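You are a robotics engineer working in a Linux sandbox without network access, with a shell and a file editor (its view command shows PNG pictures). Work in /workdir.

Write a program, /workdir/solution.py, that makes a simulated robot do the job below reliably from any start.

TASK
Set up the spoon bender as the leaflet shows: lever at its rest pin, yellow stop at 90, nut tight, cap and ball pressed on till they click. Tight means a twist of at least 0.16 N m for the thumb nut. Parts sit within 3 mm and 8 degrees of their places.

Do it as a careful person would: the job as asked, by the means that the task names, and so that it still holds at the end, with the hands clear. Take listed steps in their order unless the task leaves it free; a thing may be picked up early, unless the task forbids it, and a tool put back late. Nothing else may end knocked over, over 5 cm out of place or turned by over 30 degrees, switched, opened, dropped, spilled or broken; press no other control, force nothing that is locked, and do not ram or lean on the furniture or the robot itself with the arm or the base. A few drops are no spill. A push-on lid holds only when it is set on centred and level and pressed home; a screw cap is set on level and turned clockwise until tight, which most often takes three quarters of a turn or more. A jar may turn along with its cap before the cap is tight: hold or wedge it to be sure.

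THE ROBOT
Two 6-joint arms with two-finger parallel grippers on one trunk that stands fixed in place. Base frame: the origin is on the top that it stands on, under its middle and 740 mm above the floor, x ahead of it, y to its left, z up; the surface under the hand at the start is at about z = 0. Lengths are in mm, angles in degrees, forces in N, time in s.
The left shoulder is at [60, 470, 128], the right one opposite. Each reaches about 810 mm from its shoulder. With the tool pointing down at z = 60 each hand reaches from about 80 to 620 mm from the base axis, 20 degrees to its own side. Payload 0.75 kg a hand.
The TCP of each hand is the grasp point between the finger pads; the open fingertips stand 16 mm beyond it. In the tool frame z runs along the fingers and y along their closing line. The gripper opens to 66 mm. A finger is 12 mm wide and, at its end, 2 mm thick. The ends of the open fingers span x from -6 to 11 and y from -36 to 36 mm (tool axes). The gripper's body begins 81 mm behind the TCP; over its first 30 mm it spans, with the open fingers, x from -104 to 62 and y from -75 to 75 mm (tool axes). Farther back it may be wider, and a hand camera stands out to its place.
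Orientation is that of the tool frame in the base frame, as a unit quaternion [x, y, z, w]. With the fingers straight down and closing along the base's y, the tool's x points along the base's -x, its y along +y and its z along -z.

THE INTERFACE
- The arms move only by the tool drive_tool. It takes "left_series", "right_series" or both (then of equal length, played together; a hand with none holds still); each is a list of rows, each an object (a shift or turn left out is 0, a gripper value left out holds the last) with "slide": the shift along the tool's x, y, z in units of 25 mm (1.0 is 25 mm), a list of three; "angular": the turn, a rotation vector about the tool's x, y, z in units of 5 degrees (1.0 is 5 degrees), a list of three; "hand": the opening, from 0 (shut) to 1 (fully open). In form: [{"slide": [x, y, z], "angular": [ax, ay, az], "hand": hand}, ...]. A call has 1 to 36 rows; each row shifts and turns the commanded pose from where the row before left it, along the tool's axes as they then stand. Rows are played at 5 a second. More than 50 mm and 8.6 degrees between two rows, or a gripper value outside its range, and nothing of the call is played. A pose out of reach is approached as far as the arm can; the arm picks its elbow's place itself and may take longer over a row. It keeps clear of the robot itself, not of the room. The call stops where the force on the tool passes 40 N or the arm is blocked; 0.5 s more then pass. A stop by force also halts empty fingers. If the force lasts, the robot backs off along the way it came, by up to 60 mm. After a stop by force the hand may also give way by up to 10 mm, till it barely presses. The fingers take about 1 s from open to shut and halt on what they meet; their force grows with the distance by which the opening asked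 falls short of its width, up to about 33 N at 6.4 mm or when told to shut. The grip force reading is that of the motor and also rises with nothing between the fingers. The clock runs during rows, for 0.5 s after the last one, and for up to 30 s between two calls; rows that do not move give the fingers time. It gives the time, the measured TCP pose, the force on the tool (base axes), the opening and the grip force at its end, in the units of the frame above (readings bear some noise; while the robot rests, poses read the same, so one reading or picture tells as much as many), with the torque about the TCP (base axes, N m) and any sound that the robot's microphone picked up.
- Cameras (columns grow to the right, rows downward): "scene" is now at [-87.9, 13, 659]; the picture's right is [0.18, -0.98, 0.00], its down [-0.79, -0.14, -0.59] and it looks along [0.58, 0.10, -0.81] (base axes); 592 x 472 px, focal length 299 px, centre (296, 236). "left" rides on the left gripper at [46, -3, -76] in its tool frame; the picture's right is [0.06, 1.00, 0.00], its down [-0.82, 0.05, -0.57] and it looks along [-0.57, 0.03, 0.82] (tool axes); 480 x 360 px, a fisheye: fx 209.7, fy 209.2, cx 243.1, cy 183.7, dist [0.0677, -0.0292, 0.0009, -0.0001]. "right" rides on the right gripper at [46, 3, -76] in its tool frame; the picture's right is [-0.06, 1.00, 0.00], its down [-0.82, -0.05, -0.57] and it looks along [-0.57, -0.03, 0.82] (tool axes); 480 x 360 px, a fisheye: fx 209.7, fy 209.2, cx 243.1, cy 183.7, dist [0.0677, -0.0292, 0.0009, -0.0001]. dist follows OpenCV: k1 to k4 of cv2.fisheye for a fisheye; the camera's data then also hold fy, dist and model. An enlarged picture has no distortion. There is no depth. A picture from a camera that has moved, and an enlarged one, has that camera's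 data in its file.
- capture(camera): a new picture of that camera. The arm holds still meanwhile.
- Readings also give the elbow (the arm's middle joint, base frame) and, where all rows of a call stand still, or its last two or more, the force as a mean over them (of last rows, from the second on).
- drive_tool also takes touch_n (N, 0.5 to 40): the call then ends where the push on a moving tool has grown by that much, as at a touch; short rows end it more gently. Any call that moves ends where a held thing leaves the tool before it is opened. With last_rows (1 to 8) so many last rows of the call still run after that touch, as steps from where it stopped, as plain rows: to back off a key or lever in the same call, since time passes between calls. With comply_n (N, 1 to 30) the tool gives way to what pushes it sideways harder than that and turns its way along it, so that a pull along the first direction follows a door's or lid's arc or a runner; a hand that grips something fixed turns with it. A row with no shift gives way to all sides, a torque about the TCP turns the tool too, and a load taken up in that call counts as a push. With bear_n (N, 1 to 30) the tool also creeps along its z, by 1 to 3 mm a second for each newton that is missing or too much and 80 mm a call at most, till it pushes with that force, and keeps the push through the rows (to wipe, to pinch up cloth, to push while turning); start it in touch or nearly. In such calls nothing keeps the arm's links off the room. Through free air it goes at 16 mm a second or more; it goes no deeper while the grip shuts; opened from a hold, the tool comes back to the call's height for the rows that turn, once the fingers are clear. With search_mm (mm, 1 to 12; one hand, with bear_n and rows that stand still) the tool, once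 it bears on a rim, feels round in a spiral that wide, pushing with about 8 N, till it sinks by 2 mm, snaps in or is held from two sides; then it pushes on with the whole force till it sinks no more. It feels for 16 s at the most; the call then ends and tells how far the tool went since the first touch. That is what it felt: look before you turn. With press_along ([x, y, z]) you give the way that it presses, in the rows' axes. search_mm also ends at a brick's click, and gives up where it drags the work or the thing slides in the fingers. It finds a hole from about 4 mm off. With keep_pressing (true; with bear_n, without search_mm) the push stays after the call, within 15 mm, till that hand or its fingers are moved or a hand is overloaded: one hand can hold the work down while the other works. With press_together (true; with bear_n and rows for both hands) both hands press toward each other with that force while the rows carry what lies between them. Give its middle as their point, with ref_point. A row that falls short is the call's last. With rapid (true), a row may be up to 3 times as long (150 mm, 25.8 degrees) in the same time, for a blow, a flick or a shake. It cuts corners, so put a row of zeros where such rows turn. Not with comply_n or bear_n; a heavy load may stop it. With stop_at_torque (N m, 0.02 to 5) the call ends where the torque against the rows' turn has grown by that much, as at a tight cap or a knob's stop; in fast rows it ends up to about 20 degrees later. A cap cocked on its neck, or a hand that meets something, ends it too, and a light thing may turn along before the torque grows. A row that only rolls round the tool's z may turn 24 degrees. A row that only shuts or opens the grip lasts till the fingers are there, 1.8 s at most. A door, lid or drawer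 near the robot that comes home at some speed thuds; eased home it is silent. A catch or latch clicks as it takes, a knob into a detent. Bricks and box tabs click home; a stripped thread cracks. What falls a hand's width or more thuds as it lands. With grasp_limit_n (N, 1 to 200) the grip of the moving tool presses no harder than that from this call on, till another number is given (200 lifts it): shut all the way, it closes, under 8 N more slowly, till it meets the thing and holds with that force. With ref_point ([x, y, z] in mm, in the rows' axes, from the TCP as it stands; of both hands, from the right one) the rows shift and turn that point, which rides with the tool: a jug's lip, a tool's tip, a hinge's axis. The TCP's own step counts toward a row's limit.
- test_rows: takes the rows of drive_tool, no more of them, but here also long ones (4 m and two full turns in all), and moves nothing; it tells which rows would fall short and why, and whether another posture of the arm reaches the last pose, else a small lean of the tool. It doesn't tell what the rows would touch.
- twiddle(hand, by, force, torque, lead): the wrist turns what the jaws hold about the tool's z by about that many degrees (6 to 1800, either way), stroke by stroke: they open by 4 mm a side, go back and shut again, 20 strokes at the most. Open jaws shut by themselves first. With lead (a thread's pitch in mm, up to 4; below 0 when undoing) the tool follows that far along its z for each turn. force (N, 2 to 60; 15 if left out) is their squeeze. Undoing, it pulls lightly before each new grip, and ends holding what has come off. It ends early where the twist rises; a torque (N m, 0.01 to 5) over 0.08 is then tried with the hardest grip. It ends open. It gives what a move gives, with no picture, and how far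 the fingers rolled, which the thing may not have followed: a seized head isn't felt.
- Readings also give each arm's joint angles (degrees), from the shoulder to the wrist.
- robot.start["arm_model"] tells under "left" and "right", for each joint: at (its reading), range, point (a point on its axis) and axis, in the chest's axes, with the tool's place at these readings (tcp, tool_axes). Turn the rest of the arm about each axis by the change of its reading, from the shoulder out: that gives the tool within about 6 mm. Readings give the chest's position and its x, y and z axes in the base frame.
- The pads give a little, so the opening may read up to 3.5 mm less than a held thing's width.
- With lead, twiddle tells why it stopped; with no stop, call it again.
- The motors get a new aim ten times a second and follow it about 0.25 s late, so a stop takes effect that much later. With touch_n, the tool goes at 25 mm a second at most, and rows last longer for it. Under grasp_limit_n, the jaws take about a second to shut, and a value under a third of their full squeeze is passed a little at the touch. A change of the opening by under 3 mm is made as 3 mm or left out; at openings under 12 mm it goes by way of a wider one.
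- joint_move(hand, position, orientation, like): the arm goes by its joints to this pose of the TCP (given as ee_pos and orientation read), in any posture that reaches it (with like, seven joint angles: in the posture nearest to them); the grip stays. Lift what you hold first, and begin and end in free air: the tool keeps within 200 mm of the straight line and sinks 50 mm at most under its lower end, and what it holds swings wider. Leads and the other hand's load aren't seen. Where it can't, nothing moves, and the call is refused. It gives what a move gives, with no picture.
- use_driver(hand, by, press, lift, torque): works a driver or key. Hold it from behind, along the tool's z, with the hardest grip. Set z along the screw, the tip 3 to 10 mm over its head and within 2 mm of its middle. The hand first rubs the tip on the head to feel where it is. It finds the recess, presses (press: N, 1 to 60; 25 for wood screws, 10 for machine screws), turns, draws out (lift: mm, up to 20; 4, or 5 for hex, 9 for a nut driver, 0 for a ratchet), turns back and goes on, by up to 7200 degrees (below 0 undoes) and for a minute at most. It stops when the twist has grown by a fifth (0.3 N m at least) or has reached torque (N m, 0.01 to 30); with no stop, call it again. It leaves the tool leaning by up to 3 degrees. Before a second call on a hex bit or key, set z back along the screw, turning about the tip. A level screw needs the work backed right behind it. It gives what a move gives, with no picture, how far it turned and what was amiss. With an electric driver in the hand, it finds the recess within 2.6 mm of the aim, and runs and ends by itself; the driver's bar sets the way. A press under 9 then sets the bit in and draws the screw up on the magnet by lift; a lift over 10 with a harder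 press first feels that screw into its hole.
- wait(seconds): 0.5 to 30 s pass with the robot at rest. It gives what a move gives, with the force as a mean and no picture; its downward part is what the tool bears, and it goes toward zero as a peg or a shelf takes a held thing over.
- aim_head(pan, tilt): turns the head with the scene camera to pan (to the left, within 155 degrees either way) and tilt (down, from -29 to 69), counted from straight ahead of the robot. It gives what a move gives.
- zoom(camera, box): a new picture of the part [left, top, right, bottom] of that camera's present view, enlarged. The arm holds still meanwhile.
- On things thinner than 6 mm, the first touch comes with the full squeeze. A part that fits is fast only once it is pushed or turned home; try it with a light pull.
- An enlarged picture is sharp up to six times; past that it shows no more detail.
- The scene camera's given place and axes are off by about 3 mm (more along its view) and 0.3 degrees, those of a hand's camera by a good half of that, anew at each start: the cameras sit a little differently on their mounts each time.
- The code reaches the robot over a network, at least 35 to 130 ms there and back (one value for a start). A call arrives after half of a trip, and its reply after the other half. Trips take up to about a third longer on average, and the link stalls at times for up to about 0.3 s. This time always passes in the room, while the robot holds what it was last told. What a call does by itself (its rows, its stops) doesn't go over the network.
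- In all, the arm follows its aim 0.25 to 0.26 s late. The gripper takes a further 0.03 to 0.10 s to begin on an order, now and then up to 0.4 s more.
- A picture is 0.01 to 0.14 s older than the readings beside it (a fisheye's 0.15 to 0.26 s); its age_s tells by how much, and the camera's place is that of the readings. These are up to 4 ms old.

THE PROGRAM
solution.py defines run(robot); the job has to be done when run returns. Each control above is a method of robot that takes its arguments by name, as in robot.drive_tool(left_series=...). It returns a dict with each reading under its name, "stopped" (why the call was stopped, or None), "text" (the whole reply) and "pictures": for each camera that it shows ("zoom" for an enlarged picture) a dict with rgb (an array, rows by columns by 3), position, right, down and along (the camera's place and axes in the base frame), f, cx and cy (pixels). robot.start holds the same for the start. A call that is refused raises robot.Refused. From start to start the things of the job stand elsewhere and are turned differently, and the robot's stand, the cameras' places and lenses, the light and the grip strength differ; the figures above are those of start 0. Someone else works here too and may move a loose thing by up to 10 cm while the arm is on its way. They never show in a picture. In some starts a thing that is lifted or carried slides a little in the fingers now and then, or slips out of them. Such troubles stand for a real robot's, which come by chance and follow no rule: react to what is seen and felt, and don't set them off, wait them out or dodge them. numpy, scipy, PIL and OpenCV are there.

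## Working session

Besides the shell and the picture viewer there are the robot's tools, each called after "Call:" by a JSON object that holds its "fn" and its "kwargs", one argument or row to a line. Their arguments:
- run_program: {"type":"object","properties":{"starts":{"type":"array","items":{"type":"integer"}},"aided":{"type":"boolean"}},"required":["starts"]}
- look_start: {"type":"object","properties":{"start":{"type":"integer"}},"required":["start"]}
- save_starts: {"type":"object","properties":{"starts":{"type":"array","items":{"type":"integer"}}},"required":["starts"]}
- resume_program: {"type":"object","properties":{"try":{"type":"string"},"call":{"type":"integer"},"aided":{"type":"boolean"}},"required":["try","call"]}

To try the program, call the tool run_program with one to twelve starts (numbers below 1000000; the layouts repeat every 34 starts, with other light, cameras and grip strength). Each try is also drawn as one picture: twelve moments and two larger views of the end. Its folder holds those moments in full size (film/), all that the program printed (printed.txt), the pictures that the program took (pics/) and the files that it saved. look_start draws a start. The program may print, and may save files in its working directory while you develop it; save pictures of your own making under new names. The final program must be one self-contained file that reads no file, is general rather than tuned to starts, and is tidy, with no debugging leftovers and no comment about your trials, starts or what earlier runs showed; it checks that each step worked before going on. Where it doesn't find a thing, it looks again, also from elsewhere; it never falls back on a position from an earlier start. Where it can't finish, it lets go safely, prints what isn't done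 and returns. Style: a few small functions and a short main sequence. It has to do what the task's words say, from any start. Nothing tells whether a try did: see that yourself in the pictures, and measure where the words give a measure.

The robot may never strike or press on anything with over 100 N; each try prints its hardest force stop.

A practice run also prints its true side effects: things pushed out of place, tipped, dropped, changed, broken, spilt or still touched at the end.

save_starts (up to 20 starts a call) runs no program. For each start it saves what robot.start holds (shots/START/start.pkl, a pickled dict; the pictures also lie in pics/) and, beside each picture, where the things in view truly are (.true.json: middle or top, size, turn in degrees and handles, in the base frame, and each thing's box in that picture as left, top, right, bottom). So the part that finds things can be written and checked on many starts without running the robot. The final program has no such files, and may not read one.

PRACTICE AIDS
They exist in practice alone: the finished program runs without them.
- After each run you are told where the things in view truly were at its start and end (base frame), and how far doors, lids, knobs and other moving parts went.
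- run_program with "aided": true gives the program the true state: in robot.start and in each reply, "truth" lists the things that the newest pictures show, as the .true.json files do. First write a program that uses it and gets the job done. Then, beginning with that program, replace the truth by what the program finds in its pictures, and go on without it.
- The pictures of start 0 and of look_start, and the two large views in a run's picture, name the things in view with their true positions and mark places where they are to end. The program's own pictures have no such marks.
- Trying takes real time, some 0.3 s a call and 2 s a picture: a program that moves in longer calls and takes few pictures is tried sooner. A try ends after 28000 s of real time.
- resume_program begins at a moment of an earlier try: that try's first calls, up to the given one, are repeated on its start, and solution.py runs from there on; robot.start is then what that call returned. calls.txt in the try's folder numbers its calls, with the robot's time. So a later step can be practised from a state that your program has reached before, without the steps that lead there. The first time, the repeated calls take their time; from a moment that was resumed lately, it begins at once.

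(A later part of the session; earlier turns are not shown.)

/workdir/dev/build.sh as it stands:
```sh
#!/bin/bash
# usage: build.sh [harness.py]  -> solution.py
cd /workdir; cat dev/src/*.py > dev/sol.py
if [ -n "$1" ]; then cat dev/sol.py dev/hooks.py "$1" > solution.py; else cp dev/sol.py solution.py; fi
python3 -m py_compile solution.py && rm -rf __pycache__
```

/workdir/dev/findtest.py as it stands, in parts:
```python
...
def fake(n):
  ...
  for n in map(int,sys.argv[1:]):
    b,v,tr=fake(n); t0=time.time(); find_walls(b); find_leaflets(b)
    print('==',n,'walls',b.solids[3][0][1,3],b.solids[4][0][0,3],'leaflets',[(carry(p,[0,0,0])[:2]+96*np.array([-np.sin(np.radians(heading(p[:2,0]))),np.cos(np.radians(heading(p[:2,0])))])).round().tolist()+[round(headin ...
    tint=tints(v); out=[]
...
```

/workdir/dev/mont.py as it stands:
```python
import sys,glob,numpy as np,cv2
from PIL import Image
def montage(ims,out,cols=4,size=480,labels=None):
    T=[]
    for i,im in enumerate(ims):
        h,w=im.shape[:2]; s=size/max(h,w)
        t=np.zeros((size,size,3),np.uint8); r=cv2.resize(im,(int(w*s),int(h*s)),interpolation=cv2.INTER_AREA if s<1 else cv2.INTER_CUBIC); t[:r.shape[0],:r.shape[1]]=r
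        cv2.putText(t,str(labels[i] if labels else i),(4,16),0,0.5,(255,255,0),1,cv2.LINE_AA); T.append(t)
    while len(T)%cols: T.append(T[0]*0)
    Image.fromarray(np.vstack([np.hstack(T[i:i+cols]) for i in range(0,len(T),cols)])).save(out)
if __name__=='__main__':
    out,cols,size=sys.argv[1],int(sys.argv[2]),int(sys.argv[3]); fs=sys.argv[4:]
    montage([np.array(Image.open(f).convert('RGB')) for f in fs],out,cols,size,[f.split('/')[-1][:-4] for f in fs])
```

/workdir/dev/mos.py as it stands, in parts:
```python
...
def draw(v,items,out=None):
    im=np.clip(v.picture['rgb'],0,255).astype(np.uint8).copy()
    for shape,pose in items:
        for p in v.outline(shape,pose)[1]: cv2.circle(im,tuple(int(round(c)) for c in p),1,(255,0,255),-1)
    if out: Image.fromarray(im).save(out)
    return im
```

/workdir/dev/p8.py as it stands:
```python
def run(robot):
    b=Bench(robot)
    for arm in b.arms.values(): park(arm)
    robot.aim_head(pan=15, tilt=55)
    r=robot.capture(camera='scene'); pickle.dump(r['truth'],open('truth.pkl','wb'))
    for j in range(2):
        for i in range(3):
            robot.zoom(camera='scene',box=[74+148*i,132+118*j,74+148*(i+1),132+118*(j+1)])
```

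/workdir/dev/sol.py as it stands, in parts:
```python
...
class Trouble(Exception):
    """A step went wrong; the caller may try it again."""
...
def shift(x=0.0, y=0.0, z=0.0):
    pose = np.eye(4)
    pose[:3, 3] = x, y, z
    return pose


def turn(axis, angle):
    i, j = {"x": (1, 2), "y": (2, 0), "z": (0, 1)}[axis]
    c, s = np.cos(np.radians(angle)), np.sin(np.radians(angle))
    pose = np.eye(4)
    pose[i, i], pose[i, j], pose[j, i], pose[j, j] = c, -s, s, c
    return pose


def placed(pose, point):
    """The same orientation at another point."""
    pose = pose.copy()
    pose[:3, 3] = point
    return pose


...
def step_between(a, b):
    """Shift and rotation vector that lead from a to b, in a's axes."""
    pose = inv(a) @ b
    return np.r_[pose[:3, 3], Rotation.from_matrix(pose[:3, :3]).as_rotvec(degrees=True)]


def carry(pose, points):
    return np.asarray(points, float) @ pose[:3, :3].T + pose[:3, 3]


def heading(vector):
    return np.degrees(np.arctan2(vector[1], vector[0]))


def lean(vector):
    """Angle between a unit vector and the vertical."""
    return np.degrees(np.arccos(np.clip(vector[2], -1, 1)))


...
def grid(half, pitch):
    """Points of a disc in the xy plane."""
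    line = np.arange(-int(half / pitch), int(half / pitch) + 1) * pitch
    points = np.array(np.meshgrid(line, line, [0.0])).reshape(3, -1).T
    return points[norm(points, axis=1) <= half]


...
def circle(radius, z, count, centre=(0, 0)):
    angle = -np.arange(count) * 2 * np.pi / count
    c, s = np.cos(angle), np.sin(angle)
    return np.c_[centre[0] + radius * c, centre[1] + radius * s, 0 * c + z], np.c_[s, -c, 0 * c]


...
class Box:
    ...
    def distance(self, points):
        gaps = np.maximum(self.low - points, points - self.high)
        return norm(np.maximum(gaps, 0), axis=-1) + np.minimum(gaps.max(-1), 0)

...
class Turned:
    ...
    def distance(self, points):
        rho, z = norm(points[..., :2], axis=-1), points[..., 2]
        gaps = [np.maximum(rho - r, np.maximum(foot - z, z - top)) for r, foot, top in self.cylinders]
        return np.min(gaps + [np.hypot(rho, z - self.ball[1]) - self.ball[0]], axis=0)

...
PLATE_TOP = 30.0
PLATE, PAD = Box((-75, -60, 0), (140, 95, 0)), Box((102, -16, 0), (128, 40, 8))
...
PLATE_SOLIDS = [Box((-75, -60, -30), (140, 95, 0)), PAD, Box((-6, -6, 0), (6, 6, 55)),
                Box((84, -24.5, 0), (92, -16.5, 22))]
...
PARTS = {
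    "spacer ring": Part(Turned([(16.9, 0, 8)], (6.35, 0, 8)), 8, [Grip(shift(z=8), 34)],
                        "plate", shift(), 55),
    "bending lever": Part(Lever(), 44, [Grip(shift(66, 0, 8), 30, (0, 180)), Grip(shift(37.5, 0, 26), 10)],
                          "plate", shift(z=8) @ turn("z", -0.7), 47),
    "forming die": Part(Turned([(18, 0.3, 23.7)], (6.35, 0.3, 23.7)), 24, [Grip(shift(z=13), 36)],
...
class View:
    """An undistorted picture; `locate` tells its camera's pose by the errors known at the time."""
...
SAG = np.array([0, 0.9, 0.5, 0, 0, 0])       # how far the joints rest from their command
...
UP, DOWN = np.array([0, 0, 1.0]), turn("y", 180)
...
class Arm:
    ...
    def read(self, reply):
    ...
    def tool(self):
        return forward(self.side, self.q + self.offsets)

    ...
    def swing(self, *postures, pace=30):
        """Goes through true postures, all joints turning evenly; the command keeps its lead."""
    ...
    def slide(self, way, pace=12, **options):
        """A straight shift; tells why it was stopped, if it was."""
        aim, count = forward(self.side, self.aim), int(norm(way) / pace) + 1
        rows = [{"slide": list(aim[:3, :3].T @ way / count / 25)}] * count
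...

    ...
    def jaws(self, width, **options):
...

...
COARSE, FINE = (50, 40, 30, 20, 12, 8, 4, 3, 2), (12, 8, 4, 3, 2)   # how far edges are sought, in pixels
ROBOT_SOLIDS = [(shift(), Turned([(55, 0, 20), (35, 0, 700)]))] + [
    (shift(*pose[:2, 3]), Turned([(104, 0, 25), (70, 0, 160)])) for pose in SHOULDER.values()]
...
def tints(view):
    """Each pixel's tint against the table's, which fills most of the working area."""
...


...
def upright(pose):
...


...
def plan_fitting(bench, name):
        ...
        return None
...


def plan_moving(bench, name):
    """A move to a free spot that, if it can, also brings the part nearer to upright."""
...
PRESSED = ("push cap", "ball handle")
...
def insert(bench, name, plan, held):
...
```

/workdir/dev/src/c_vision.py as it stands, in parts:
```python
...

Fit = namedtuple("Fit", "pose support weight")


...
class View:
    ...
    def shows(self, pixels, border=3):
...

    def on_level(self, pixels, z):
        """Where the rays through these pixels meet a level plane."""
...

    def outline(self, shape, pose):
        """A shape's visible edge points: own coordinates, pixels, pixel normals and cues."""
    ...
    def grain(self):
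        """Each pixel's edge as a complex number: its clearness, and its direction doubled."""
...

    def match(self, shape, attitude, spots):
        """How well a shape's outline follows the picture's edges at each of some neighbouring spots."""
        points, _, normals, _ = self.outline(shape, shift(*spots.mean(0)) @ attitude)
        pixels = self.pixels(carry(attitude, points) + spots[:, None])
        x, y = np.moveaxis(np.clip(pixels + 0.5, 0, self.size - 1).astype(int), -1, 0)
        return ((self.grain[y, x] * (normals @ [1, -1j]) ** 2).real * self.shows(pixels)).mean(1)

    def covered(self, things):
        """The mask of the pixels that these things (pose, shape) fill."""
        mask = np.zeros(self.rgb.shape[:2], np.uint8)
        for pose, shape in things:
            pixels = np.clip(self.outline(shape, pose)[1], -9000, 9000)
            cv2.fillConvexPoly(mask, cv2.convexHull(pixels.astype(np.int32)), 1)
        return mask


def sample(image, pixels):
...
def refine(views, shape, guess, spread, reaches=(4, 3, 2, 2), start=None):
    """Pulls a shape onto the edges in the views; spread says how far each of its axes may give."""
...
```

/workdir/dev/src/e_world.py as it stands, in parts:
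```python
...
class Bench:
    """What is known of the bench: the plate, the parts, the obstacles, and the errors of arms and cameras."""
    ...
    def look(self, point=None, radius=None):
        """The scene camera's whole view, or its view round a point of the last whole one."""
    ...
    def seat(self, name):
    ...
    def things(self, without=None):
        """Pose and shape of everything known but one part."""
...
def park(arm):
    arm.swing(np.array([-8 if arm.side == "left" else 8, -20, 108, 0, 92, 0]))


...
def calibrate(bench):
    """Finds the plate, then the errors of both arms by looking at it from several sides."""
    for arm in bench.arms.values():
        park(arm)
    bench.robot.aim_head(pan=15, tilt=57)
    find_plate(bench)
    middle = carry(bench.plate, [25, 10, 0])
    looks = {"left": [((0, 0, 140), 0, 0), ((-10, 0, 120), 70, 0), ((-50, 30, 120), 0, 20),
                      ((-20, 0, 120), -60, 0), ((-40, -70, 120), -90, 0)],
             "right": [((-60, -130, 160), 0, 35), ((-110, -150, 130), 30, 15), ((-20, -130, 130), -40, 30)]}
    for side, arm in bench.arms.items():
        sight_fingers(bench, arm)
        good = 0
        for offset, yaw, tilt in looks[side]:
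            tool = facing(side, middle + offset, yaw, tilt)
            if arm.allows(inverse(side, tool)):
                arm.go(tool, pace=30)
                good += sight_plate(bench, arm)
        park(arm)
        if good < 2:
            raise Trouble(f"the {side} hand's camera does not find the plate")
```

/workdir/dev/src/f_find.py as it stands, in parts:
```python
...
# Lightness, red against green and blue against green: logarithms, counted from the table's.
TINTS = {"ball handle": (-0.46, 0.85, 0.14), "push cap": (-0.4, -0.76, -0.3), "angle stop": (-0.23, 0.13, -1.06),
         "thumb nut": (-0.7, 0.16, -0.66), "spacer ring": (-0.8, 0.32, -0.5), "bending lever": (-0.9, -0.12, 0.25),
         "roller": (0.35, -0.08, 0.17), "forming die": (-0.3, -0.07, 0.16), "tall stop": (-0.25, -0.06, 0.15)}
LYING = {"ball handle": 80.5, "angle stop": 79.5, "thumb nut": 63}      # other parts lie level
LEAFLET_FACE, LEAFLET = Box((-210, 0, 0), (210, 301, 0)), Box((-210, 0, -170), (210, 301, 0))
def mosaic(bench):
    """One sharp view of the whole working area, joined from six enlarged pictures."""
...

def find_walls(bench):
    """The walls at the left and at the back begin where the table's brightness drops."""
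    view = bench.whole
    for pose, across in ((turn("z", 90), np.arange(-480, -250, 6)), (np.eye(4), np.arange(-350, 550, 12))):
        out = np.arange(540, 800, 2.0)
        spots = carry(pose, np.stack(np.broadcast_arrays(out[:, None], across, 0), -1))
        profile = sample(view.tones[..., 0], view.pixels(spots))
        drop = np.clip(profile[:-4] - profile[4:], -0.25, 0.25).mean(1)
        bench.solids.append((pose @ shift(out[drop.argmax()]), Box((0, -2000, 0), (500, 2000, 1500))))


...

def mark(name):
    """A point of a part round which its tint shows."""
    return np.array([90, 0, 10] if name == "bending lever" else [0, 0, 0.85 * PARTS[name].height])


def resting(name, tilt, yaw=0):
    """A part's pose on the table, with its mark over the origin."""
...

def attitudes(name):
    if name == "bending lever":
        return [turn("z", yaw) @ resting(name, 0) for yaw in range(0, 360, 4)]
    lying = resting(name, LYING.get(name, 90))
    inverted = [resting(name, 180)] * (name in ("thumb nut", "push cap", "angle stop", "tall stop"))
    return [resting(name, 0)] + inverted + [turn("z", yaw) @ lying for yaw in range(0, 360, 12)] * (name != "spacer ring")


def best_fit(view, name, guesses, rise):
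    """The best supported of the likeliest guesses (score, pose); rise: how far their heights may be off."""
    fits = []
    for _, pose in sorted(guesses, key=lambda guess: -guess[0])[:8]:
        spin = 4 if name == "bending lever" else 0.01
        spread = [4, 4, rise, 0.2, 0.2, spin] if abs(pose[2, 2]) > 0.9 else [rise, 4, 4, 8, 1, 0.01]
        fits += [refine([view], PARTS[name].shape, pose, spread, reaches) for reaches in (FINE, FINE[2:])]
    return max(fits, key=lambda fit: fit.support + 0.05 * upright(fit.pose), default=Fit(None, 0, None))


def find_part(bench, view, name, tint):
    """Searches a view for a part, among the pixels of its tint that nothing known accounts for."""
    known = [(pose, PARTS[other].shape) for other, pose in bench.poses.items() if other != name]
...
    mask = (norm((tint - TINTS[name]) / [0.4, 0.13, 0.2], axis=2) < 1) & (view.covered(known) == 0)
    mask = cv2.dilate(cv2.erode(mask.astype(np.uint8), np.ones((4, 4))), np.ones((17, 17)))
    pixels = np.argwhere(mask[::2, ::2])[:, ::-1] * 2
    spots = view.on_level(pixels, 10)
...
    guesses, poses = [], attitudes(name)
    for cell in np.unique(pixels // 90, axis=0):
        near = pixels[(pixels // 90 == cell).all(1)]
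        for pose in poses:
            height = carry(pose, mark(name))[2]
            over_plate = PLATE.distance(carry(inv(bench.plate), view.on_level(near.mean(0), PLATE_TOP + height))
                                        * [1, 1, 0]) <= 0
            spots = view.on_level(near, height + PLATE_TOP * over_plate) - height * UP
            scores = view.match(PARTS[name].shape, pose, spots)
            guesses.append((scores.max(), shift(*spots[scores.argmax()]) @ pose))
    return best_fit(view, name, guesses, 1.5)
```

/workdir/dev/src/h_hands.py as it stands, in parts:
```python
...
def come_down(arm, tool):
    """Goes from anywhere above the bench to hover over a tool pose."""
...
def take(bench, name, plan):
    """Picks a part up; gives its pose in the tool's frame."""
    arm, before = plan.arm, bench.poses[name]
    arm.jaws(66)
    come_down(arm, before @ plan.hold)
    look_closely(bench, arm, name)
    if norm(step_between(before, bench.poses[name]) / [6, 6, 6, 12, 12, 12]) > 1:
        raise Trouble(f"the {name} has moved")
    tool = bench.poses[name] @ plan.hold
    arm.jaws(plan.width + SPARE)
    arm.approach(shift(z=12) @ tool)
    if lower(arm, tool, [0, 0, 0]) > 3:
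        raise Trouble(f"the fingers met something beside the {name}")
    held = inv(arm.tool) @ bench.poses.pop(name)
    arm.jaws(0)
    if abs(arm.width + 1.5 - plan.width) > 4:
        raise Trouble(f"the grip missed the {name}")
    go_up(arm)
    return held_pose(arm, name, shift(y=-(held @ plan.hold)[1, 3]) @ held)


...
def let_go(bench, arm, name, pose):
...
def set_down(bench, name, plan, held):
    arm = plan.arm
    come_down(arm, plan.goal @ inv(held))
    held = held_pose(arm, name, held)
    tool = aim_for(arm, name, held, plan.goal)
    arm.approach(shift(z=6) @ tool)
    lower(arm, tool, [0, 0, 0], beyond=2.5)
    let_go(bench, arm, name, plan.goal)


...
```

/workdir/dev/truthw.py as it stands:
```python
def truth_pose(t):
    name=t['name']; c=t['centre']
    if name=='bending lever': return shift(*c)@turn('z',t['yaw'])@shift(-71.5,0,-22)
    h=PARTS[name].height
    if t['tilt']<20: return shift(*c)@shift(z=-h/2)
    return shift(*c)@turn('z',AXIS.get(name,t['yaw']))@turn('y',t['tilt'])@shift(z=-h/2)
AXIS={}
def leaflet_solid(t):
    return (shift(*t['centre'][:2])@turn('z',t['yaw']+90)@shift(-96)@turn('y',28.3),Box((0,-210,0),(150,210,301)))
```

View /workdir/view/m.png

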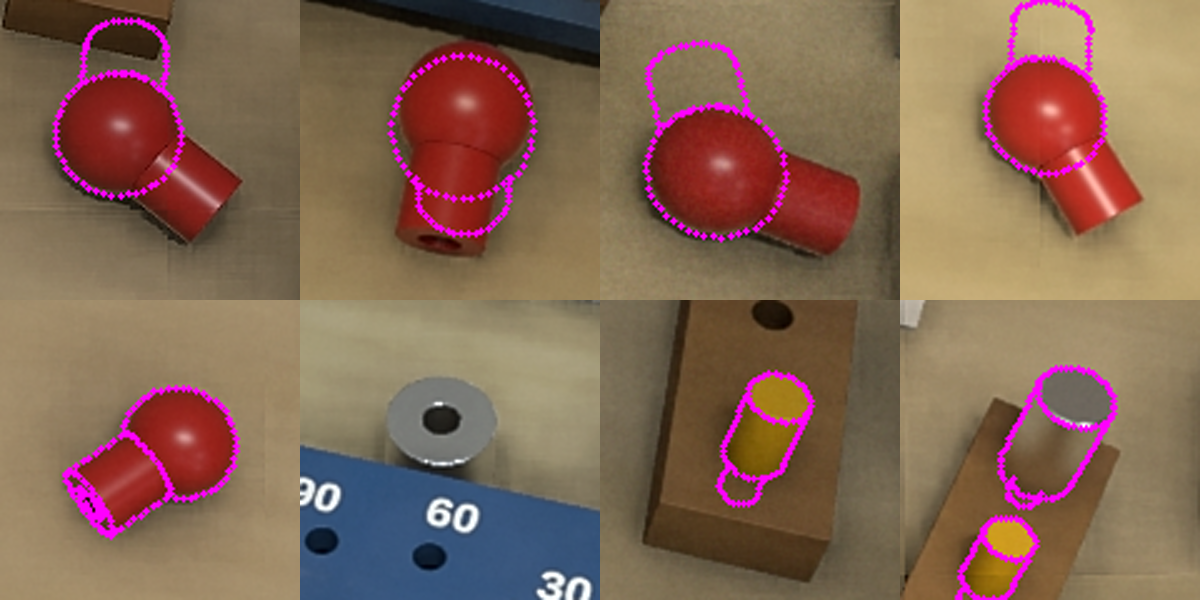

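```bash
cd /workdir; cat > /tmp/e.py <<'E'
def sub(f,a,b):
    f='/workdir/dev/src/'+f; s=open(f).read(); assert s.count(a)==1,(f,a,s.count(a)); open(f,'w').write(s.replace(a,b))
def cut(f,a,b,new):
    f='/workdir/dev/src/'+f; s=open(f).read(); assert s.count(a)==1,(f,a,s.count(a)); i=s.index(a); j=s.index(b,i+1) if b else len(s); open(f,'w').write(s[:i]+new+s[j:])
E
cp /tmp/e.py dev/ed.py; python3 - <<'E'
import sys; sys.path.insert(0,'dev')
from ed import *
cut('c_vision.py','    def match(self','    def covered','''    def match(self, shape, attitude, spots):
        """Score and pose where, of some neighbouring spots, a shape's outline follows the edges best."""
        points, _, normals, _ = self.outline(shape, shift(*spots.mean(0)) @ attitude)
        pixels = self.pixels(carry(attitude, points[::2]) + spots[:, None])
        x, y = np.moveaxis(np.clip(pixels + 0.5, 0, self.size - 1).astype(int), -1, 0)
        scores = (((self.grain[y, x] * (normals[::2] @ [1, -1j]) ** 2).real - 0.1) * self.shows(pixels)).sum(1)
        return scores.max(), shift(*spots[scores.argmax()]) @ attitude

''')
cut('f_find.py','def find_walls','def mark','''def find_furniture(bench):
    """The two leaflets, the back wall behind them, and the left wall, where the table's brightness drops."""
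    view, wall = bench.whole, Box((0, -2000, 0), (500, 2000, 1500))
    for ys in (range(-60, 420, 5), range(-660, -330, 5)):
        spots = np.array([[x, y, 0.0] for x in range(370, 640, 5) for y in ys])
        guesses = [view.match(LEAFLET_FACE, turn("z", yaw) @ turn("x", 61.7), spots) for yaw in range(-114, -65, 2)]
        bench.solids.append((shift(-5) @ max(guesses, key=lambda guess: guess[0])[1], LEAFLET))
    bench.solids.append((shift(max(pose[0, 3] for pose, _ in bench.solids) + 200), wall))
    ys = np.arange(540, 760, 2.0)
    brightness = sample(view.tones[..., 0], view.pixels([[[x, y, 0] for x in range(250, 480, 6)] for y in ys]))
    drop = np.clip(brightness[:-4] - brightness[4:], -0.25, 0.25).mean(1)
    bench.solids.append((shift(y=ys[drop.argmax()]) @ turn("z", 90), wall))


''')
cut('f_find.py','def attitudes',None,'''def attitudes(name):
    """The poses in which a part usually rests, and those in which it may also."""
    standing, inverted, lying = (resting(name, tilt) for tilt in (0, 180, LYING.get(name, 90)))
    if name == "bending lever":
        return [turn("z", yaw) @ standing for yaw in range(0, 360, 4)], []
    lying = [turn("z", yaw) @ lying for yaw in range(0, 360, 12)]
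    if name == "ball handle":
        return lying + [standing], []
    return [standing], lying + [inverted] * (name not in ("spacer ring", "forming die", "roller"))


def best_fit(view, name, guesses, rise):
    """Of the likeliest guesses (score, pose), the one that explains most; rise: how far heights may be off."""
    fits, shape = [], PARTS[name].shape
    for _, pose in sorted(guesses, key=lambda guess: -guess[0])[:6]:
        spin = 4 if name == "bending lever" else 0.01
        spread = [4, 4, rise, 0.2, 0.2, spin] if abs(pose[2, 2]) > 0.9 else [rise, 4, 4, 8, 1, 0.01]
        fits += [refine([view], shape, pose, spread, reaches) for reaches in (FINE, FINE[2:])]
    return max(fits, key=lambda fit: (fit.support - 0.3) * len(view.outline(shape, fit.pose)[0]), default=NO_FIT)


def find_part(bench, view, name, tint):
    """Searches a view for a part, among the pixels of its tint that nothing known accounts for."""
    known = [(pose, PARTS[other].shape) for other, pose in bench.poses.items() if other != name]
    known += [(bench.plate, solid) for solid in PLATE_SOLIDS[1:]] + ROBOT_SOLIDS[1:]
    mask = (norm((tint - TINTS[name]) / [0.4, 0.13, 0.2], axis=2) < 1) & (view.covered(known) == 0)
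    mask = cv2.dilate(cv2.erode(mask.astype(np.uint8), np.ones((4, 4))), np.ones((17, 17)))
    pixels = np.argwhere(mask[::3, ::3])[:, ::-1] * 3
    spots = view.on_level(pixels, 10)
    pixels = pixels[(spots[:, 0] > 30) & (spots[:, 1] > -290) & (distance(bench.solids, spots) > 0)]
    patches = [pixels[(pixels // 120 == cell).all(1)] for cell in np.unique(pixels // 120, axis=0)]
    guesses = []
    for poses in attitudes(name):
        for patch, pose in itertools.product(patches, poses):
            height = carry(pose, mark(name))[2]
            spots = view.on_level(patch, height + PLATE_TOP)
            over_plate = PLATE.distance(carry(inv(bench.plate), spots) * [1, 1, 0]) <= 0
            spots[~over_plate] = view.on_level(patch[~over_plate], height)
            guesses.append(view.match(PARTS[name].shape, pose, spots - height * UP))
        fit = best_fit(view, name, guesses, 1.5)
        if fit.support > 0.6:
            break
    return fit


''')
sub('c_vision.py','Fit = namedtuple("Fit", "pose support weight")\n','Fit = namedtuple("Fit", "pose support weight")     # support: the share of the outline that is seen\nNO_FIT = Fit(None, 0, None)\n')
E
sed -i 's/find_walls(b); find_leaflets(b)/find_furniture(b)/; s/b.solids\[3\]\[0\]\[1,3\],b.solids\[4\]\[0\]\[0,3\]/b.solids[6][0][1,3],b.solids[5][0][0,3]/; s/b.solids\[5:\]/b.solids[3:5]/' dev/findtest.py
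dev/build.sh;  export OMP_NUM_THREADS=1 OPENBLAS_NUM_THREADS=1; python3 dev/findtest.py 0 1 2 3 4 5 > /tmp/a.txt 2>&1 & python3 dev/findtest.py 6 7 8 9 10 11 > /tmp/b.txt 2>&1; wait; cat /tmp/a.txt /tmp/b.txt | sed 's/leaflets.*//'
```

```text
== 0 walls 638.0 730.0 
   ball 0.65 e4 t1 | push 0.95 e2 t0 | angle 0.76 e9 t0 | thumb 0.88 e4 t0 | spacer 0.89 e2 t0 | bending 0.92 e3 t7 | roller 0.89 e5 t0 | forming 0.83 e3 t0 | tall 0.85 e5 t1
== 1 walls 632.0 725.0 
   ball 0.70 e1 t0 | push 0.97 e0 t0 | angle 0.88 e1 t0 | thumb 0.92 e3 t0 | spacer 0.92 e2 t0 | bending 0.91 e1 t7 | roller 0.90 e2 t0 | forming 0.85 e2 t0 | tall 0.80 e6 t0
== 2 walls 580.0 675.0 
   ball 0.56 e6 t1 | push 0.97 e6 t0 | angle 0.81 e6 t0 | thumb 0.88 e5 t0 | spacer 0.89 e6 t0 | bending 0.92 e6 t7 | roller 0.92 e5 t0 | forming 0.74 e6 t0 | tall 0.69 e5 t0
== 3 walls 630.0 725.0 
   ball 0.78 e2 t0 | push 0.95 e2 t0 | angle 0.95 e2 t0 | thumb 0.90 e4 t0 | spacer 0.95 e5 t0 | bending 0.87 e3 t8 | roller 0.79 e3 t0 | forming 0.84 e4 t0 | tall 0.89 e3 t0
== 4 walls 686.0 725.0 
   ball 0.61 e15 t0 !! | push 0.98 e2 t0 | angle 0.91 e3 t0 | thumb 0.94 e2 t0 | spacer 0.93 e2 t0 | bending 0.89 e2 t8 | roller 0.85 e2 t0 | forming 0.88 e2 t0 | tall 0.92 e3 t0
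== 5 walls 584.0 670.0 
   ball 0.85 e8 t0 | push 0.98 e6 t0 | angle 0.89 e6 t0 | thumb 0.89 e4 t0 | spacer 0.89 e4 t0 | bending 0.87 e5 t6 | roller 0.87 e5 t0 | forming 0.72 e5 t0 | tall 0.84 e6 t0
== 6 walls 592.0 680.0 
   ball 0.68 e5 t1 | push 0.95 e5 t0 | angle 0.92 e5 t0 | thumb 0.90 e6 t0 | spacer 0.84 e6 t0 | bending 0.90 e4 t7 | roller 0.82 e6 t0 | forming 0.76 e6 t0 | tall 0.76 e8 t0
== 7 walls 582.0 730.0 
   ball 0.44 e16 t1 !! | push 0.98 e2 t0 | angle 0.88 e2 t0 | thumb 0.95 e3 t0 | spacer 0.89 e3 t0 | bending 0.89 e2 t8 | roller 0.84 e3 t0 | forming 0.85 e4 t0 | tall 0.84 e2 t0
== 8 walls 574.0 665.0 
   ball 0.44 e11 t1 !! | push 0.94 e6 t0 | angle 0.77 e9 t0 | thumb 0.89 e8 t0 | spacer 0.79 e6 t0 | bending 0.71 e7 t7 | roller 0.79 e5 t0 | forming 0.81 e9 t0 | tall 0.86 e11 t0 !!
== 9 walls 582.0 680.0 
   ball 0.63 e4 t0 | push 0.97 e3 t0 | angle 0.77 e8 t0 | thumb 0.92 e3 t0 | spacer 0.85 e3 t0 | bending 0.90 e4 t8 | roller 0.85 e3 t0 | forming 0.85 e3 t0 | tall 0.82 e3 t0
== 10 walls 636.0 740.0 
   ball 0.48 e18 t1 !! | push 0.97 e4 t0 | angle 0.93 e8 t0 | thumb 0.92 e5 t0 | spacer 0.93 e4 t0 | bending 0.92 e4 t8 | roller 0.83 e7 t0 | forming 0.81 e5 t0 | tall 0.78 e8 t0
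== 11 walls 584.0 680.0 
   ball 0.66 e1 t0 | push 0.98 e3 t0 | angle 0.76 e7 t0 | thumb 0.91 e1 t0 | spacer 0.84 e1 t0 | bending 0.90 e2 t7 | roller 0.76 e1 t0 | forming 0.79 e2 t0 | tall 0.76 e7 t0
```

```bash
cd /workdir; cat > /tmp/t.py <<'E'
import sys; sys.path.insert(0,'dev')
from findtest import *
ims=[]
for n in (4,7,8,10):
    b,v,tr=fake(n); name='ball handle'; t=[t for t in tr if t['name']==name][0]; sh=PARTS[name].shape
    res=[]
    for k,p in enumerate(attitudes(name)[0]):
        sc,P=v.match(sh,p,grid(30,1.5)+[*t['centre'][:2],0]); f=refine([v],sh,P,[1.5,4,4,8,1,.01],FINE[2:]); res.append((round(sc,1),k*12,round(f.support,2),len(v.outline(sh,P)[0]),f.pose))
    res.sort(key=lambda r:-r[0]); print([r[:4] for r in res[:6]])
    x,y=v.pixels(np.array(t['centre'])).astype(int); r=60
    ims.append(cv2.resize(draw(v,[(sh,res[0][4])])[y-r:y+r,x-r:x+r],(300,300),interpolation=cv2.INTER_CUBIC))
    m=(norm((tints(v) - TINTS[name]) / [0.4, 0.13, 0.2], axis=2) < 1)[y-r:y+r,x-r:x+r]
    ims[-1]=np.vstack([ims[-1],cv2.resize(np.dstack([m*255]*3).astype(np.uint8),(300,300))])
Image.fromarray(np.hstack(ims)).save('view/m.png')
E
python3 /tmp/t.py
```

```text
[(np.float64(32.1), 60, np.float64(0.88), 140), (np.float64(19.8), 48, np.float64(0.67), 139), (np.float64(19.4), 72, np.float64(0.89), 101), (np.float64(15.8), 288, np.float64(0.32), 139), (np.float64(13.9), 336, np.float64(0.36), 140), (np.float64(13.8), 84, np.float64(0.52), 100)]
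[(np.float64(30.7), 0, np.float64(0.64), 140), (np.float64(25.1), 12, np.float64(0.67), 140), (np.float64(16.5), 336, np.float64(0.35), 140), (np.float64(15.5), 348, np.float64(0.43), 139), (np.float64(14.9), 72, np.float64(0.4), 139), (np.float64(14.5), 36, np.float64(0.34), 140)]
[(np.float64(26.4), 84, np.float64(0.76), 99), (np.float64(24.4), 96, np.float64(0.55), 98), (np.float64(22.3), 72, np.float64(0.39), 99), (np.float64(20.8), 60, np.float64(0.55), 101), (np.float64(19.0), 48, np.float64(0.45), 140), (np.float64(18.5), 276, np.float64(0.41), 139)]
[(np.float64(29.8), 36, np.float64(0.84), 140), (np.float64(18.4), 24, np.float64(0.47), 139), (np.float64(18.0), 48, np.float64(0.83), 103), (np.float64(14.3), 144, np.float64(0.46), 100), (np.float64(14.1), 12, np.float64(0.34), 140), (np.float64(14.1), 276, np.float64(0.29), 140)]
```

View /workdir/view/m.png

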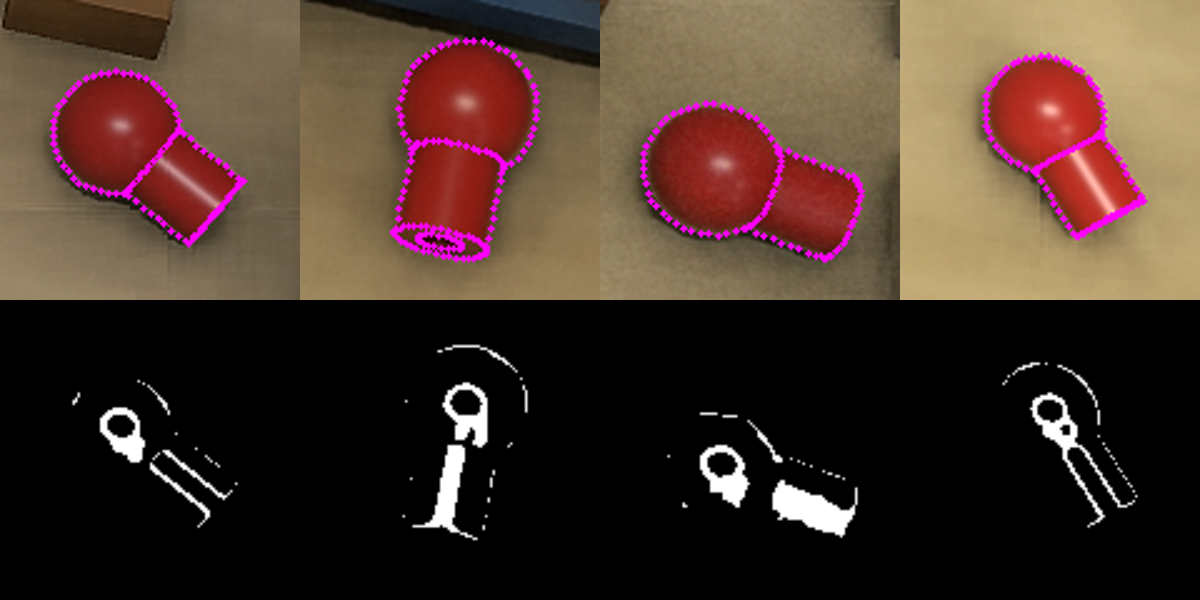

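```bash
cd /workdir; python3 - <<'E'
import sys; sys.path.insert(0,'dev')
from ed import *
sub('f_find.py','(-0.46, 0.85, 0.14)','(-0.7, 1.1, 0.15)')
sub('f_find.py','''    mask = (norm((tint - TINTS[name]) / [0.4, 0.13, 0.2], axis=2) < 1) & (view.covered(known) == 0)
''','''    leeway = [0.35, 0.1, 0.14] + 0.25 * np.abs(TINTS[name])
    mask = (norm((tint - TINTS[name]) / leeway, axis=2) < 1) & (view.covered(known) == 0)
''')
E
dev/build.sh;  export OMP_NUM_THREADS=1 OPENBLAS_NUM_THREADS=1; python3 dev/findtest.py 0 1 2 3 4 5 > /tmp/a.txt 2>&1 & python3 dev/findtest.py 6 7 8 9 10 11 > /tmp/b.txt 2>&1; wait; cat /tmp/a.txt /tmp/b.txt | grep -v walls | sed 's/ t[0-9]//g'
```

```text
   ball 0.65 e4 | push 0.95 e2 | angle 0.76 e9 | thumb 0.88 e4 | spacer 0.89 e2 | bending 0.92 e3 | roller 0.89 e5 | forming 0.83 e3 | tall 0.85 e5
   ball 0.70 e1 | push 0.97 e0 | angle 0.88 e1 | thumb 0.92 e3 | spacer 0.92 e2 | bending 0.91 e10 | roller 0.90 e2 | forming 0.85 e2 | tall 0.80 e6
   ball 0.65 e6 | push 0.97 e6 | angle 0.81 e6 | thumb 0.88 e5 | spacer 0.89 e6 | bending 0.92 e6 | roller 0.92 e5 | forming 0.74 e6 | tall 0.69 e5
   ball 0.80 e2 | push 0.95 e2 | angle 0.95 e2 | thumb 0.90 e4 | spacer 0.95 e5 | bending 0.87 e3 | roller 0.79 e3 | forming 0.84 e4 | tall 0.89 e3
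   ball 0.89 e3 | push 0.98 e2 | angle 0.91 e3 | thumb 0.94 e2 | spacer 0.93 e2 | bending 0.89 e21 | roller 0.85 e2 | forming 0.88 e2 | tall 0.92 e3
   ball 0.85 e8 | push 0.98 e6 | angle 0.89 e6 | thumb 0.89 e4 | spacer 0.89 e4 | bending 0.87 e5 | roller 0.87 e5 | forming 0.72 e5 | tall 0.84 e6
   ball 0.68 e5 | push 0.95 e5 | angle 0.92 e5 | thumb 0.90 e6 | spacer 0.84 e6 | bending 0.90 e4 | roller 0.82 e6 | forming 0.76 e6 | tall 0.76 e8
   ball 0.66 e3 | push 0.98 e2 | angle 0.88 e2 | thumb 0.95 e3 | spacer 0.89 e3 | bending 0.89 e20 | roller 0.84 e3 | forming 0.85 e4 | tall 0.84 e2
   ball 0.73 e9 | push 0.94 e6 | angle 0.77 e9 | thumb 0.89 e8 | spacer 0.79 e6 | bending 0.71 e7 | roller 0.79 e5 | forming 0.81 e9 | tall 0.86 e11 !!
   ball 0.68 e5 | push 0.97 e3 | angle 0.77 e8 | thumb 0.92 e3 | spacer 0.85 e3 | bending 0.90 e4 | roller 0.85 e3 | forming 0.85 e3 | tall 0.82 e3
   ball 0.84 e4 | push 0.97 e4 | angle 0.93 e8 | thumb 0.92 e5 | spacer 0.93 e4 | bending 0.92 e4 | roller 0.83 e7 | forming 0.81 e5 | tall 0.78 e8
   ball 0.68 e1 | push 0.98 e3 | angle 0.76 e7 | thumb 0.91 e1 | spacer 0.84 e1 | bending 0.90 e2 | roller 0.76 e1 | forming 0.79 e2 | tall 0.76 e7
```

```bash
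cd /workdir; python3 - <<'E'
import sys; sys.path.insert(0,'dev')
from ed import *
sub('f_find.py','guesses, 1.5)','guesses, 0.1)')
open('dev/src/f_find.py','a').write('''def survey(bench, names):
    """Finds the loose parts, and the other things on the table, with both arms out of the way."""
    for arm in bench.arms.values():
        park(arm)
    view = mosaic(bench)
    tint = tints(view)
    bench.poses = {name: pose for name, pose in bench.poses.items() if name not in names}
    for name in filter(names.__contains__, TINTS):
        fit = find_part(bench, view, name, tint)
        if fit.support > 0.45:
            bench.poses[name] = fit.pose
    known = cv2.dilate(view.covered(bench.things()[len(bench.solids):]), np.ones((9, 9)))
    other = cv2.erode((norm(tint / [0.6, 0.07, 0.11], axis=2) > 1).astype(np.uint8), np.ones((3, 3))) > known
    spots = view.on_level(np.argwhere(other[::3, ::3])[:, ::-1] * 3, 20)
    bench.clutter = spots[(spots[:, 0] > 40) & (distance(bench.solids, spots) > 0)]


def look_closely(bench, arm, name):
    """Measures a part from the hand that hovers over it."""
    part, pose = PARTS[name], bench.poses.pop(name)
    middle, radius = ([70, 0, 10], 110) if name == "bending lever" else ([0, 0, part.height / 2], part.height / 2 + 35)
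    view = arm.look(carry(pose, middle), radius)
    guesses = [view.match(part.shape, turn("z", yaw) @ placed(pose, 0), grid(22, 0.8) + pose[:3, 3])
               for yaw in ((0,) if upright(pose) and name != "bending lever" else range(-9, 10, 3))]
    fit = best_fit(view, name, guesses, 3)
    if fit.support < 0.45:
        raise Trouble(f"the {name} is not where it was seen")
    bench.poses[name] = fit.pose


''')
sub('h_hands.py','''    arm, before = plan.arm, bench.poses[name]
    arm.jaws(66)
    come_down(arm, before @ plan.hold)
    look_closely(bench, arm, name)
    if norm(step_between(before, bench.poses[name]) / [6, 6, 6, 12, 12, 12]) > 1:
        raise Trouble(f"the {name} has moved")
''','''    arm = plan.arm
    arm.jaws(66)
    come_down(arm, bench.poses[name] @ plan.hold)
    look_closely(bench, arm, name)
''')
sub('e_world.py','pan=15, tilt=57','pan=15, tilt=55')
sub('e_world.py','''    arm.swing(np.array([-8 if arm.side == "left" else 8, -20, 108, 0, 92, 0]))
''','''    posture = np.array([-8 if arm.side == "left" else 8, -20, 108, 0, 92, 0])
    if norm(arm.q + arm.offsets - posture) > 10:
        arm.swing(posture)
''')
E
cat > dev/hooks.py <<'E'

import pickle, time, traceback
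np.set_printoptions(suppress=True, linewidth=200, precision=2)
np.random.seed(0)
_log = open('log.txt', 'w')
def LOG(*a):
    print(*a, file=_log); _log.flush()
NOTE = LOG
_vi = View.__init__; _count = [0]; _last = {}
def _vinit(self, picture, pose):
    _vi(self, picture, pose); self.picture = picture; _count[0] += 1; self.k = _count[0]
View.__init__ = _vinit
_refine = refine; _fits = []
def refine(views, shape, *a, **k):
    f = _refine(views, shape, *a, **k); _fits.append((views, shape, f)); del _fits[:-40]; return f
def SHOW(tag, pose):
    for views, shape, f in _fits[::-1]:
        if f.pose is pose:
            for v in views:
                im = np.clip(v.picture['rgb'], 0, 255).astype(np.uint8).copy()
                for p in v.outline(shape, pose)[1]:
                    if abs(p).max() < 3000: cv2.circle(im, tuple(int(c) for c in np.round(p * 16)), 16, (255, 0, 255), -1, cv2.LINE_AA, 4)
                cv2.imwrite('v%03d_%s.jpg' % (v.k, tag.replace(' ', '_')), im[..., ::-1])
                pickle.dump(dict(picture=v.picture, pose=v.pose, fit=pose), open('v%03d.pkl' % v.k, 'wb'))
            return 'v%d sup %.2f' % (views[0].k, f.support)
    return '?'
def wrap(fn):
    def deco(g):
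        old = globals()[fn]; globals()[fn] = lambda *a, **k: g(old, *a, **k)
    return deco
@wrap('best_fit')
def _(old, view, name, guesses, rise):
    f = old(view, name, guesses, rise)
    if rise > 1 and f.pose is not None: LOG('  close', SHOW('close_' + name, f.pose))
    return f
@wrap('look_closely')
def _(old, bench, arm, name):
    g = bench.poses[name]; old(bench, arm, name); LOG('  moved', bench.poses[name][:3, 3] - g[:3, 3], step_between(g, bench.poses[name])[3:])
@wrap('held_pose')
def _(old, arm, name, guess):
    try: h = old(arm, name, guess)
    except Trouble:
        if _fits: LOG('  held?', SHOW('lost_' + name, _fits[-1][2].pose), arm.width)
        raise
    LOG('  held', SHOW('held_' + name, h), h[:3, 3], step_between(guess, h), 'w', arm.width); return h
@wrap('survey')
def _(old, bench, names):
    old(bench, names); LOG('survey', {k.split()[-1] if k != 'angle stop' else 'angle': (*p[:3, 3].round().astype(int).tolist(), round(lean(p[:3, 2]))) for k, p in bench.poses.items() if k in names}, len(bench.clutter))
@wrap('calibrate')
def _(old, b):
    old(b); LOG('cal', b.errors[:12], b.errors[12:24], b.errors[24:], b.plate[:2, 3], heading(b.plate[:2, 0]))
def truths(robot, cam='scene'):
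    r = robot.capture(camera=cam)
    return [] if 'truth' not in r else r['truth']['things'] if isinstance(r['truth'], dict) else r['truth']
E
cat > dev/p7.py <<'E'
def run(robot):
    b=Bench(robot); calibrate(b); find_furniture(b); survey(b,list(PARTS))
    for name in PARTS:
        LOG('==',name)
        while not (plan:=plan_fitting(b,name)):
            plan=plan_moving(b,name); LOG('move',plan.arm.side,plan.width,lean(-plan.hold[:3,2]),plan.goal[:3,3])
            set_down(b,name,plan,take(b,name,plan))
            if plan.arm.side=='right': park(plan.arm)
        LOG('fit',plan.width,lean(-plan.hold[:3,2])); L=plan.arm
        stuck=insert(b,name,plan,take(b,name,plan))
        if name=='thumb nut':
            for k in range(3):
                r=robot.twiddle(hand='left',by=1800,force=20,torque=0.25,lead=1.5); L.read(r); LOG(r['text'][:300].split('time_s')[0],r['text'].split('head pan')[-1],L.tool[:3,3]-b.plate[:3,3])
                if r['stopped']: break
            L.aim=L.q-SAG
        if name in PRESSED:
            for k in range(6):
                L.slide(-4*UP); LOG('press',L.tool[:3,3]-b.seat(name)[:3,3],L.reply['left_ft_force'],L.reply['text'].split('head pan')[-1][20:])
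            L.slide(24*UP)
        let_go(b,L,name,b.seat(name))
    park(L); b.look(); b.look(b.plate[:3,3],130)
E
dev/build.sh dev/p7.py
```

```text
(no output)
```

Call:
{"fn": "run_program", "kwargs": {
  "starts": [10],
  "aided": true
}}

```text
start 10: the program crashed; ended at 241 s after 160 calls; force stops 0; side effects: none; picture: runs/015_start10/film.png
truly, at the start (base frame, mm): spacer ring middle [169.0, 178.0, 4.0], turned -3.0 degrees; bending lever middle [362.0, -25.0, 22.0], turned 8.0 degrees; forming die middle [279.0, 489.0, 12.0], turned 52.0 degrees; roller middle [398.0, 344.0, 12.0], turned 20.0 degrees; tall stop middle [532.0, -75.0, 29.0], turned 111.0 degrees; angle stop middle [486.0, -48.0, 21.0], turned 109.0 degrees; thumb nut middle [320.0, 426.0, 12.0], turned 67.0 degrees; push cap middle [110.0, 27.0, 8.0], turned -8.0 degrees; ball handle middle [223.0, -124.0, 15.0], turned 160.0 degrees; leaflet middle [624.0, -490.0, 133.0], turned -90.0 degrees; long tube middle [380.0, -290.0, 10.0], turned 0.0 degrees; clamp bar middle [370.0, -690.0, 6.0], turned -90.0 degrees; long tube middle [400.0, -230.0, 10.0], turned 0.0 degrees; locating stop middle [442.0, -757.0, 29.0], turned -90.0 degrees; locating stop middle [498.0, -757.0, 29.0], turned -90.0 degrees; short tube middle [360.0, -170.0, 10.0], turned 0.0 degrees
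truly, at the end (base frame, mm): spacer ring middle [325.0, 180.0, 34.0], turned -31.0 degrees; bending lever middle [325.0, 109.0, 60.0], turned -90.0 degrees; forming die middle [325.0, 180.0, 60.0], turned 76.0 degrees; roller middle [398.0, 344.0, 12.0], turned 20.0 degrees; tall stop middle [532.0, -75.0, 29.0], turned 111.0 degrees; angle stop middle [486.0, -48.0, 21.0], turned 109.0 degrees; thumb nut middle [322.0, 368.0, 12.0], turned 73.0 degrees; push cap middle [110.0, 27.0, 8.0], turned -8.0 degrees; ball handle middle [223.0, -124.0, 15.0], turned 160.0 degrees; long tube middle [380.0, -290.0, 10.0], turned 0.0 degrees; long tube middle [400.0, -230.0, 10.0], turned 0.0 degrees; leaflet middle [624.0, -490.0, 133.0], turned -90.0 degrees; short tube middle [360.0, -170.0, 10.0], turned 0.0 degrees; clamp bar middle [370.0, -690.0, 6.0], turned -90.0 degrees; leaflet middle [613.0, 195.0, 133.0], turned -89.0 degrees; short tube middle [480.0, -170.0, 10.0], turned 0.0 degrees
Traceback (most recent call last):
  File "solution.py", line 1084, in run
    stuck=insert(b,name,plan,take(b,name,plan))
                             ~~~~^^^^^^^^^^^^^
  File "solution.py", line 964, in take
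    raise Trouble(f"the grip missed the {name}")
<run_path>.Trouble: the grip missed the thumb nut
```

```bash
cd /workdir; cat runs/015_start10/log.txt; ls runs/015_start10/*.jpg | xargs -n1 basename | tr '\n' ' '; python3 dev/mont.py view/m.png 4 400 runs/015_start10/v*.jpg
```

```text
cal [ 0.32 -0.24 -0.14 -2.01 -2.51 -0.06 -0.11 -0.86  2.77  0.09  0.04 -0.05] [-0.03  0.08  0.88 -0.7  -3.37 -5.01  1.41  1.85  2.48  0.28 -0.15 -0.09] [ 3.39 -1.85  4.33 -0.02 -0.11 -0.41  1.    4.07  0.58] [332.31 176.98] -89.51402691363784
survey {'handle': (213, -143, 11, 80), 'cap': (118, 23, 0, 0), 'angle': (496, -51, -1, 0), 'nut': (325, 423, 0, 0), 'ring': (176, 174, 0, 0), 'lever': (299, -38, 0, 0), 'roller': (405, 342, 0, 0), 'die': (284, 485, 0, 0), 'stop': (543, -78, -1, 0)} 17936
== spacer ring
fit 34 0.0
  close v15 sup 0.76
  moved [ 1.26  1.42 -0.22] [-0.    0.01  0.  ]
  held v16 sup 0.76 [ 0.38  0.42 18.56] [ 1.18 -1.32  0.44 -0.75 -0.47  0.  ] w 32.9
  held v17 sup 0.75 [ 0.49  0.44 18.28] [-0.04  0.1   0.28  1.23  1.52  0.  ] w 32.9
entry [-0.62  0.   57.88] [0.61 0.63 0.12]
stuck 0.16212155636699066 [ 1.34 -0.51  0.16] [1.1, -1.4, 16.5] 32.9 None
== bending lever
fit 30 4.999999999999992
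  close v20 sup 0.90
  moved [-0.71 -0.59  0.18] [-0.01  0.05  0.11]
  held v21 sup 0.77 [-65.3   -0.32  12.05] [-0.35 -0.43 -0.54 -0.82 -0.63 -0.31] w 29.8
  held v23 sup 0.81 [-65.36  -0.25  12.1 ] [-0.06 -0.07 -0.06 -0.01 -0.03  0.12] w 29.8
entry [ 0.98  0.46 50.66] [-0.38 -0.34 -0.24]
stuck -0.7828611838142407 [ 0.52 -0.16 -0.78] [1.6, -0.5, 8.6] 29.8 None
== forming die
fit 36 0.0
  close v27 sup 0.75
  moved [ 5.05  0.96 -0.91] [-0.04  0.06  0.  ]
  held v28 sup 0.61 [ 2.94  0.43 21.  ] [-0.4   0.13  1.5  -0.67 -0.1   0.  ] w 34.7
  held v29 sup 0.79 [ 3.03  0.52 22.89] [-0.13 -0.02 -1.88  0.75  0.52 -0.  ] w 34.4
entry [-0.71  0.39 38.92] [-0.54 -0.38  0.12]
stuck 0.22934894683618978 [0.06 0.19 0.23] [0.0, 0.6, 11.3] 34.4 None
== thumb nut
fit 31 0.0
  close v32 sup 0.80
  moved [ 3.79  0.09 -0.08] [ 0.01 -0.    0.  ]
v015_close_spacer_ring.jpg v016_held_spacer_ring.jpg v017_held_spacer_ring.jpg v020_close_bending_lever.jpg v021_held_bending_lever.jpg v022_held_bending_lever.jpg v023_held_bending_lever.jpg v024_held_bending_lever.jpg v027_close_forming_die.jpg v028_held_forming_die.jpg v029_held_forming_die.jpg v032_close_thumb_nut.jpg 
```

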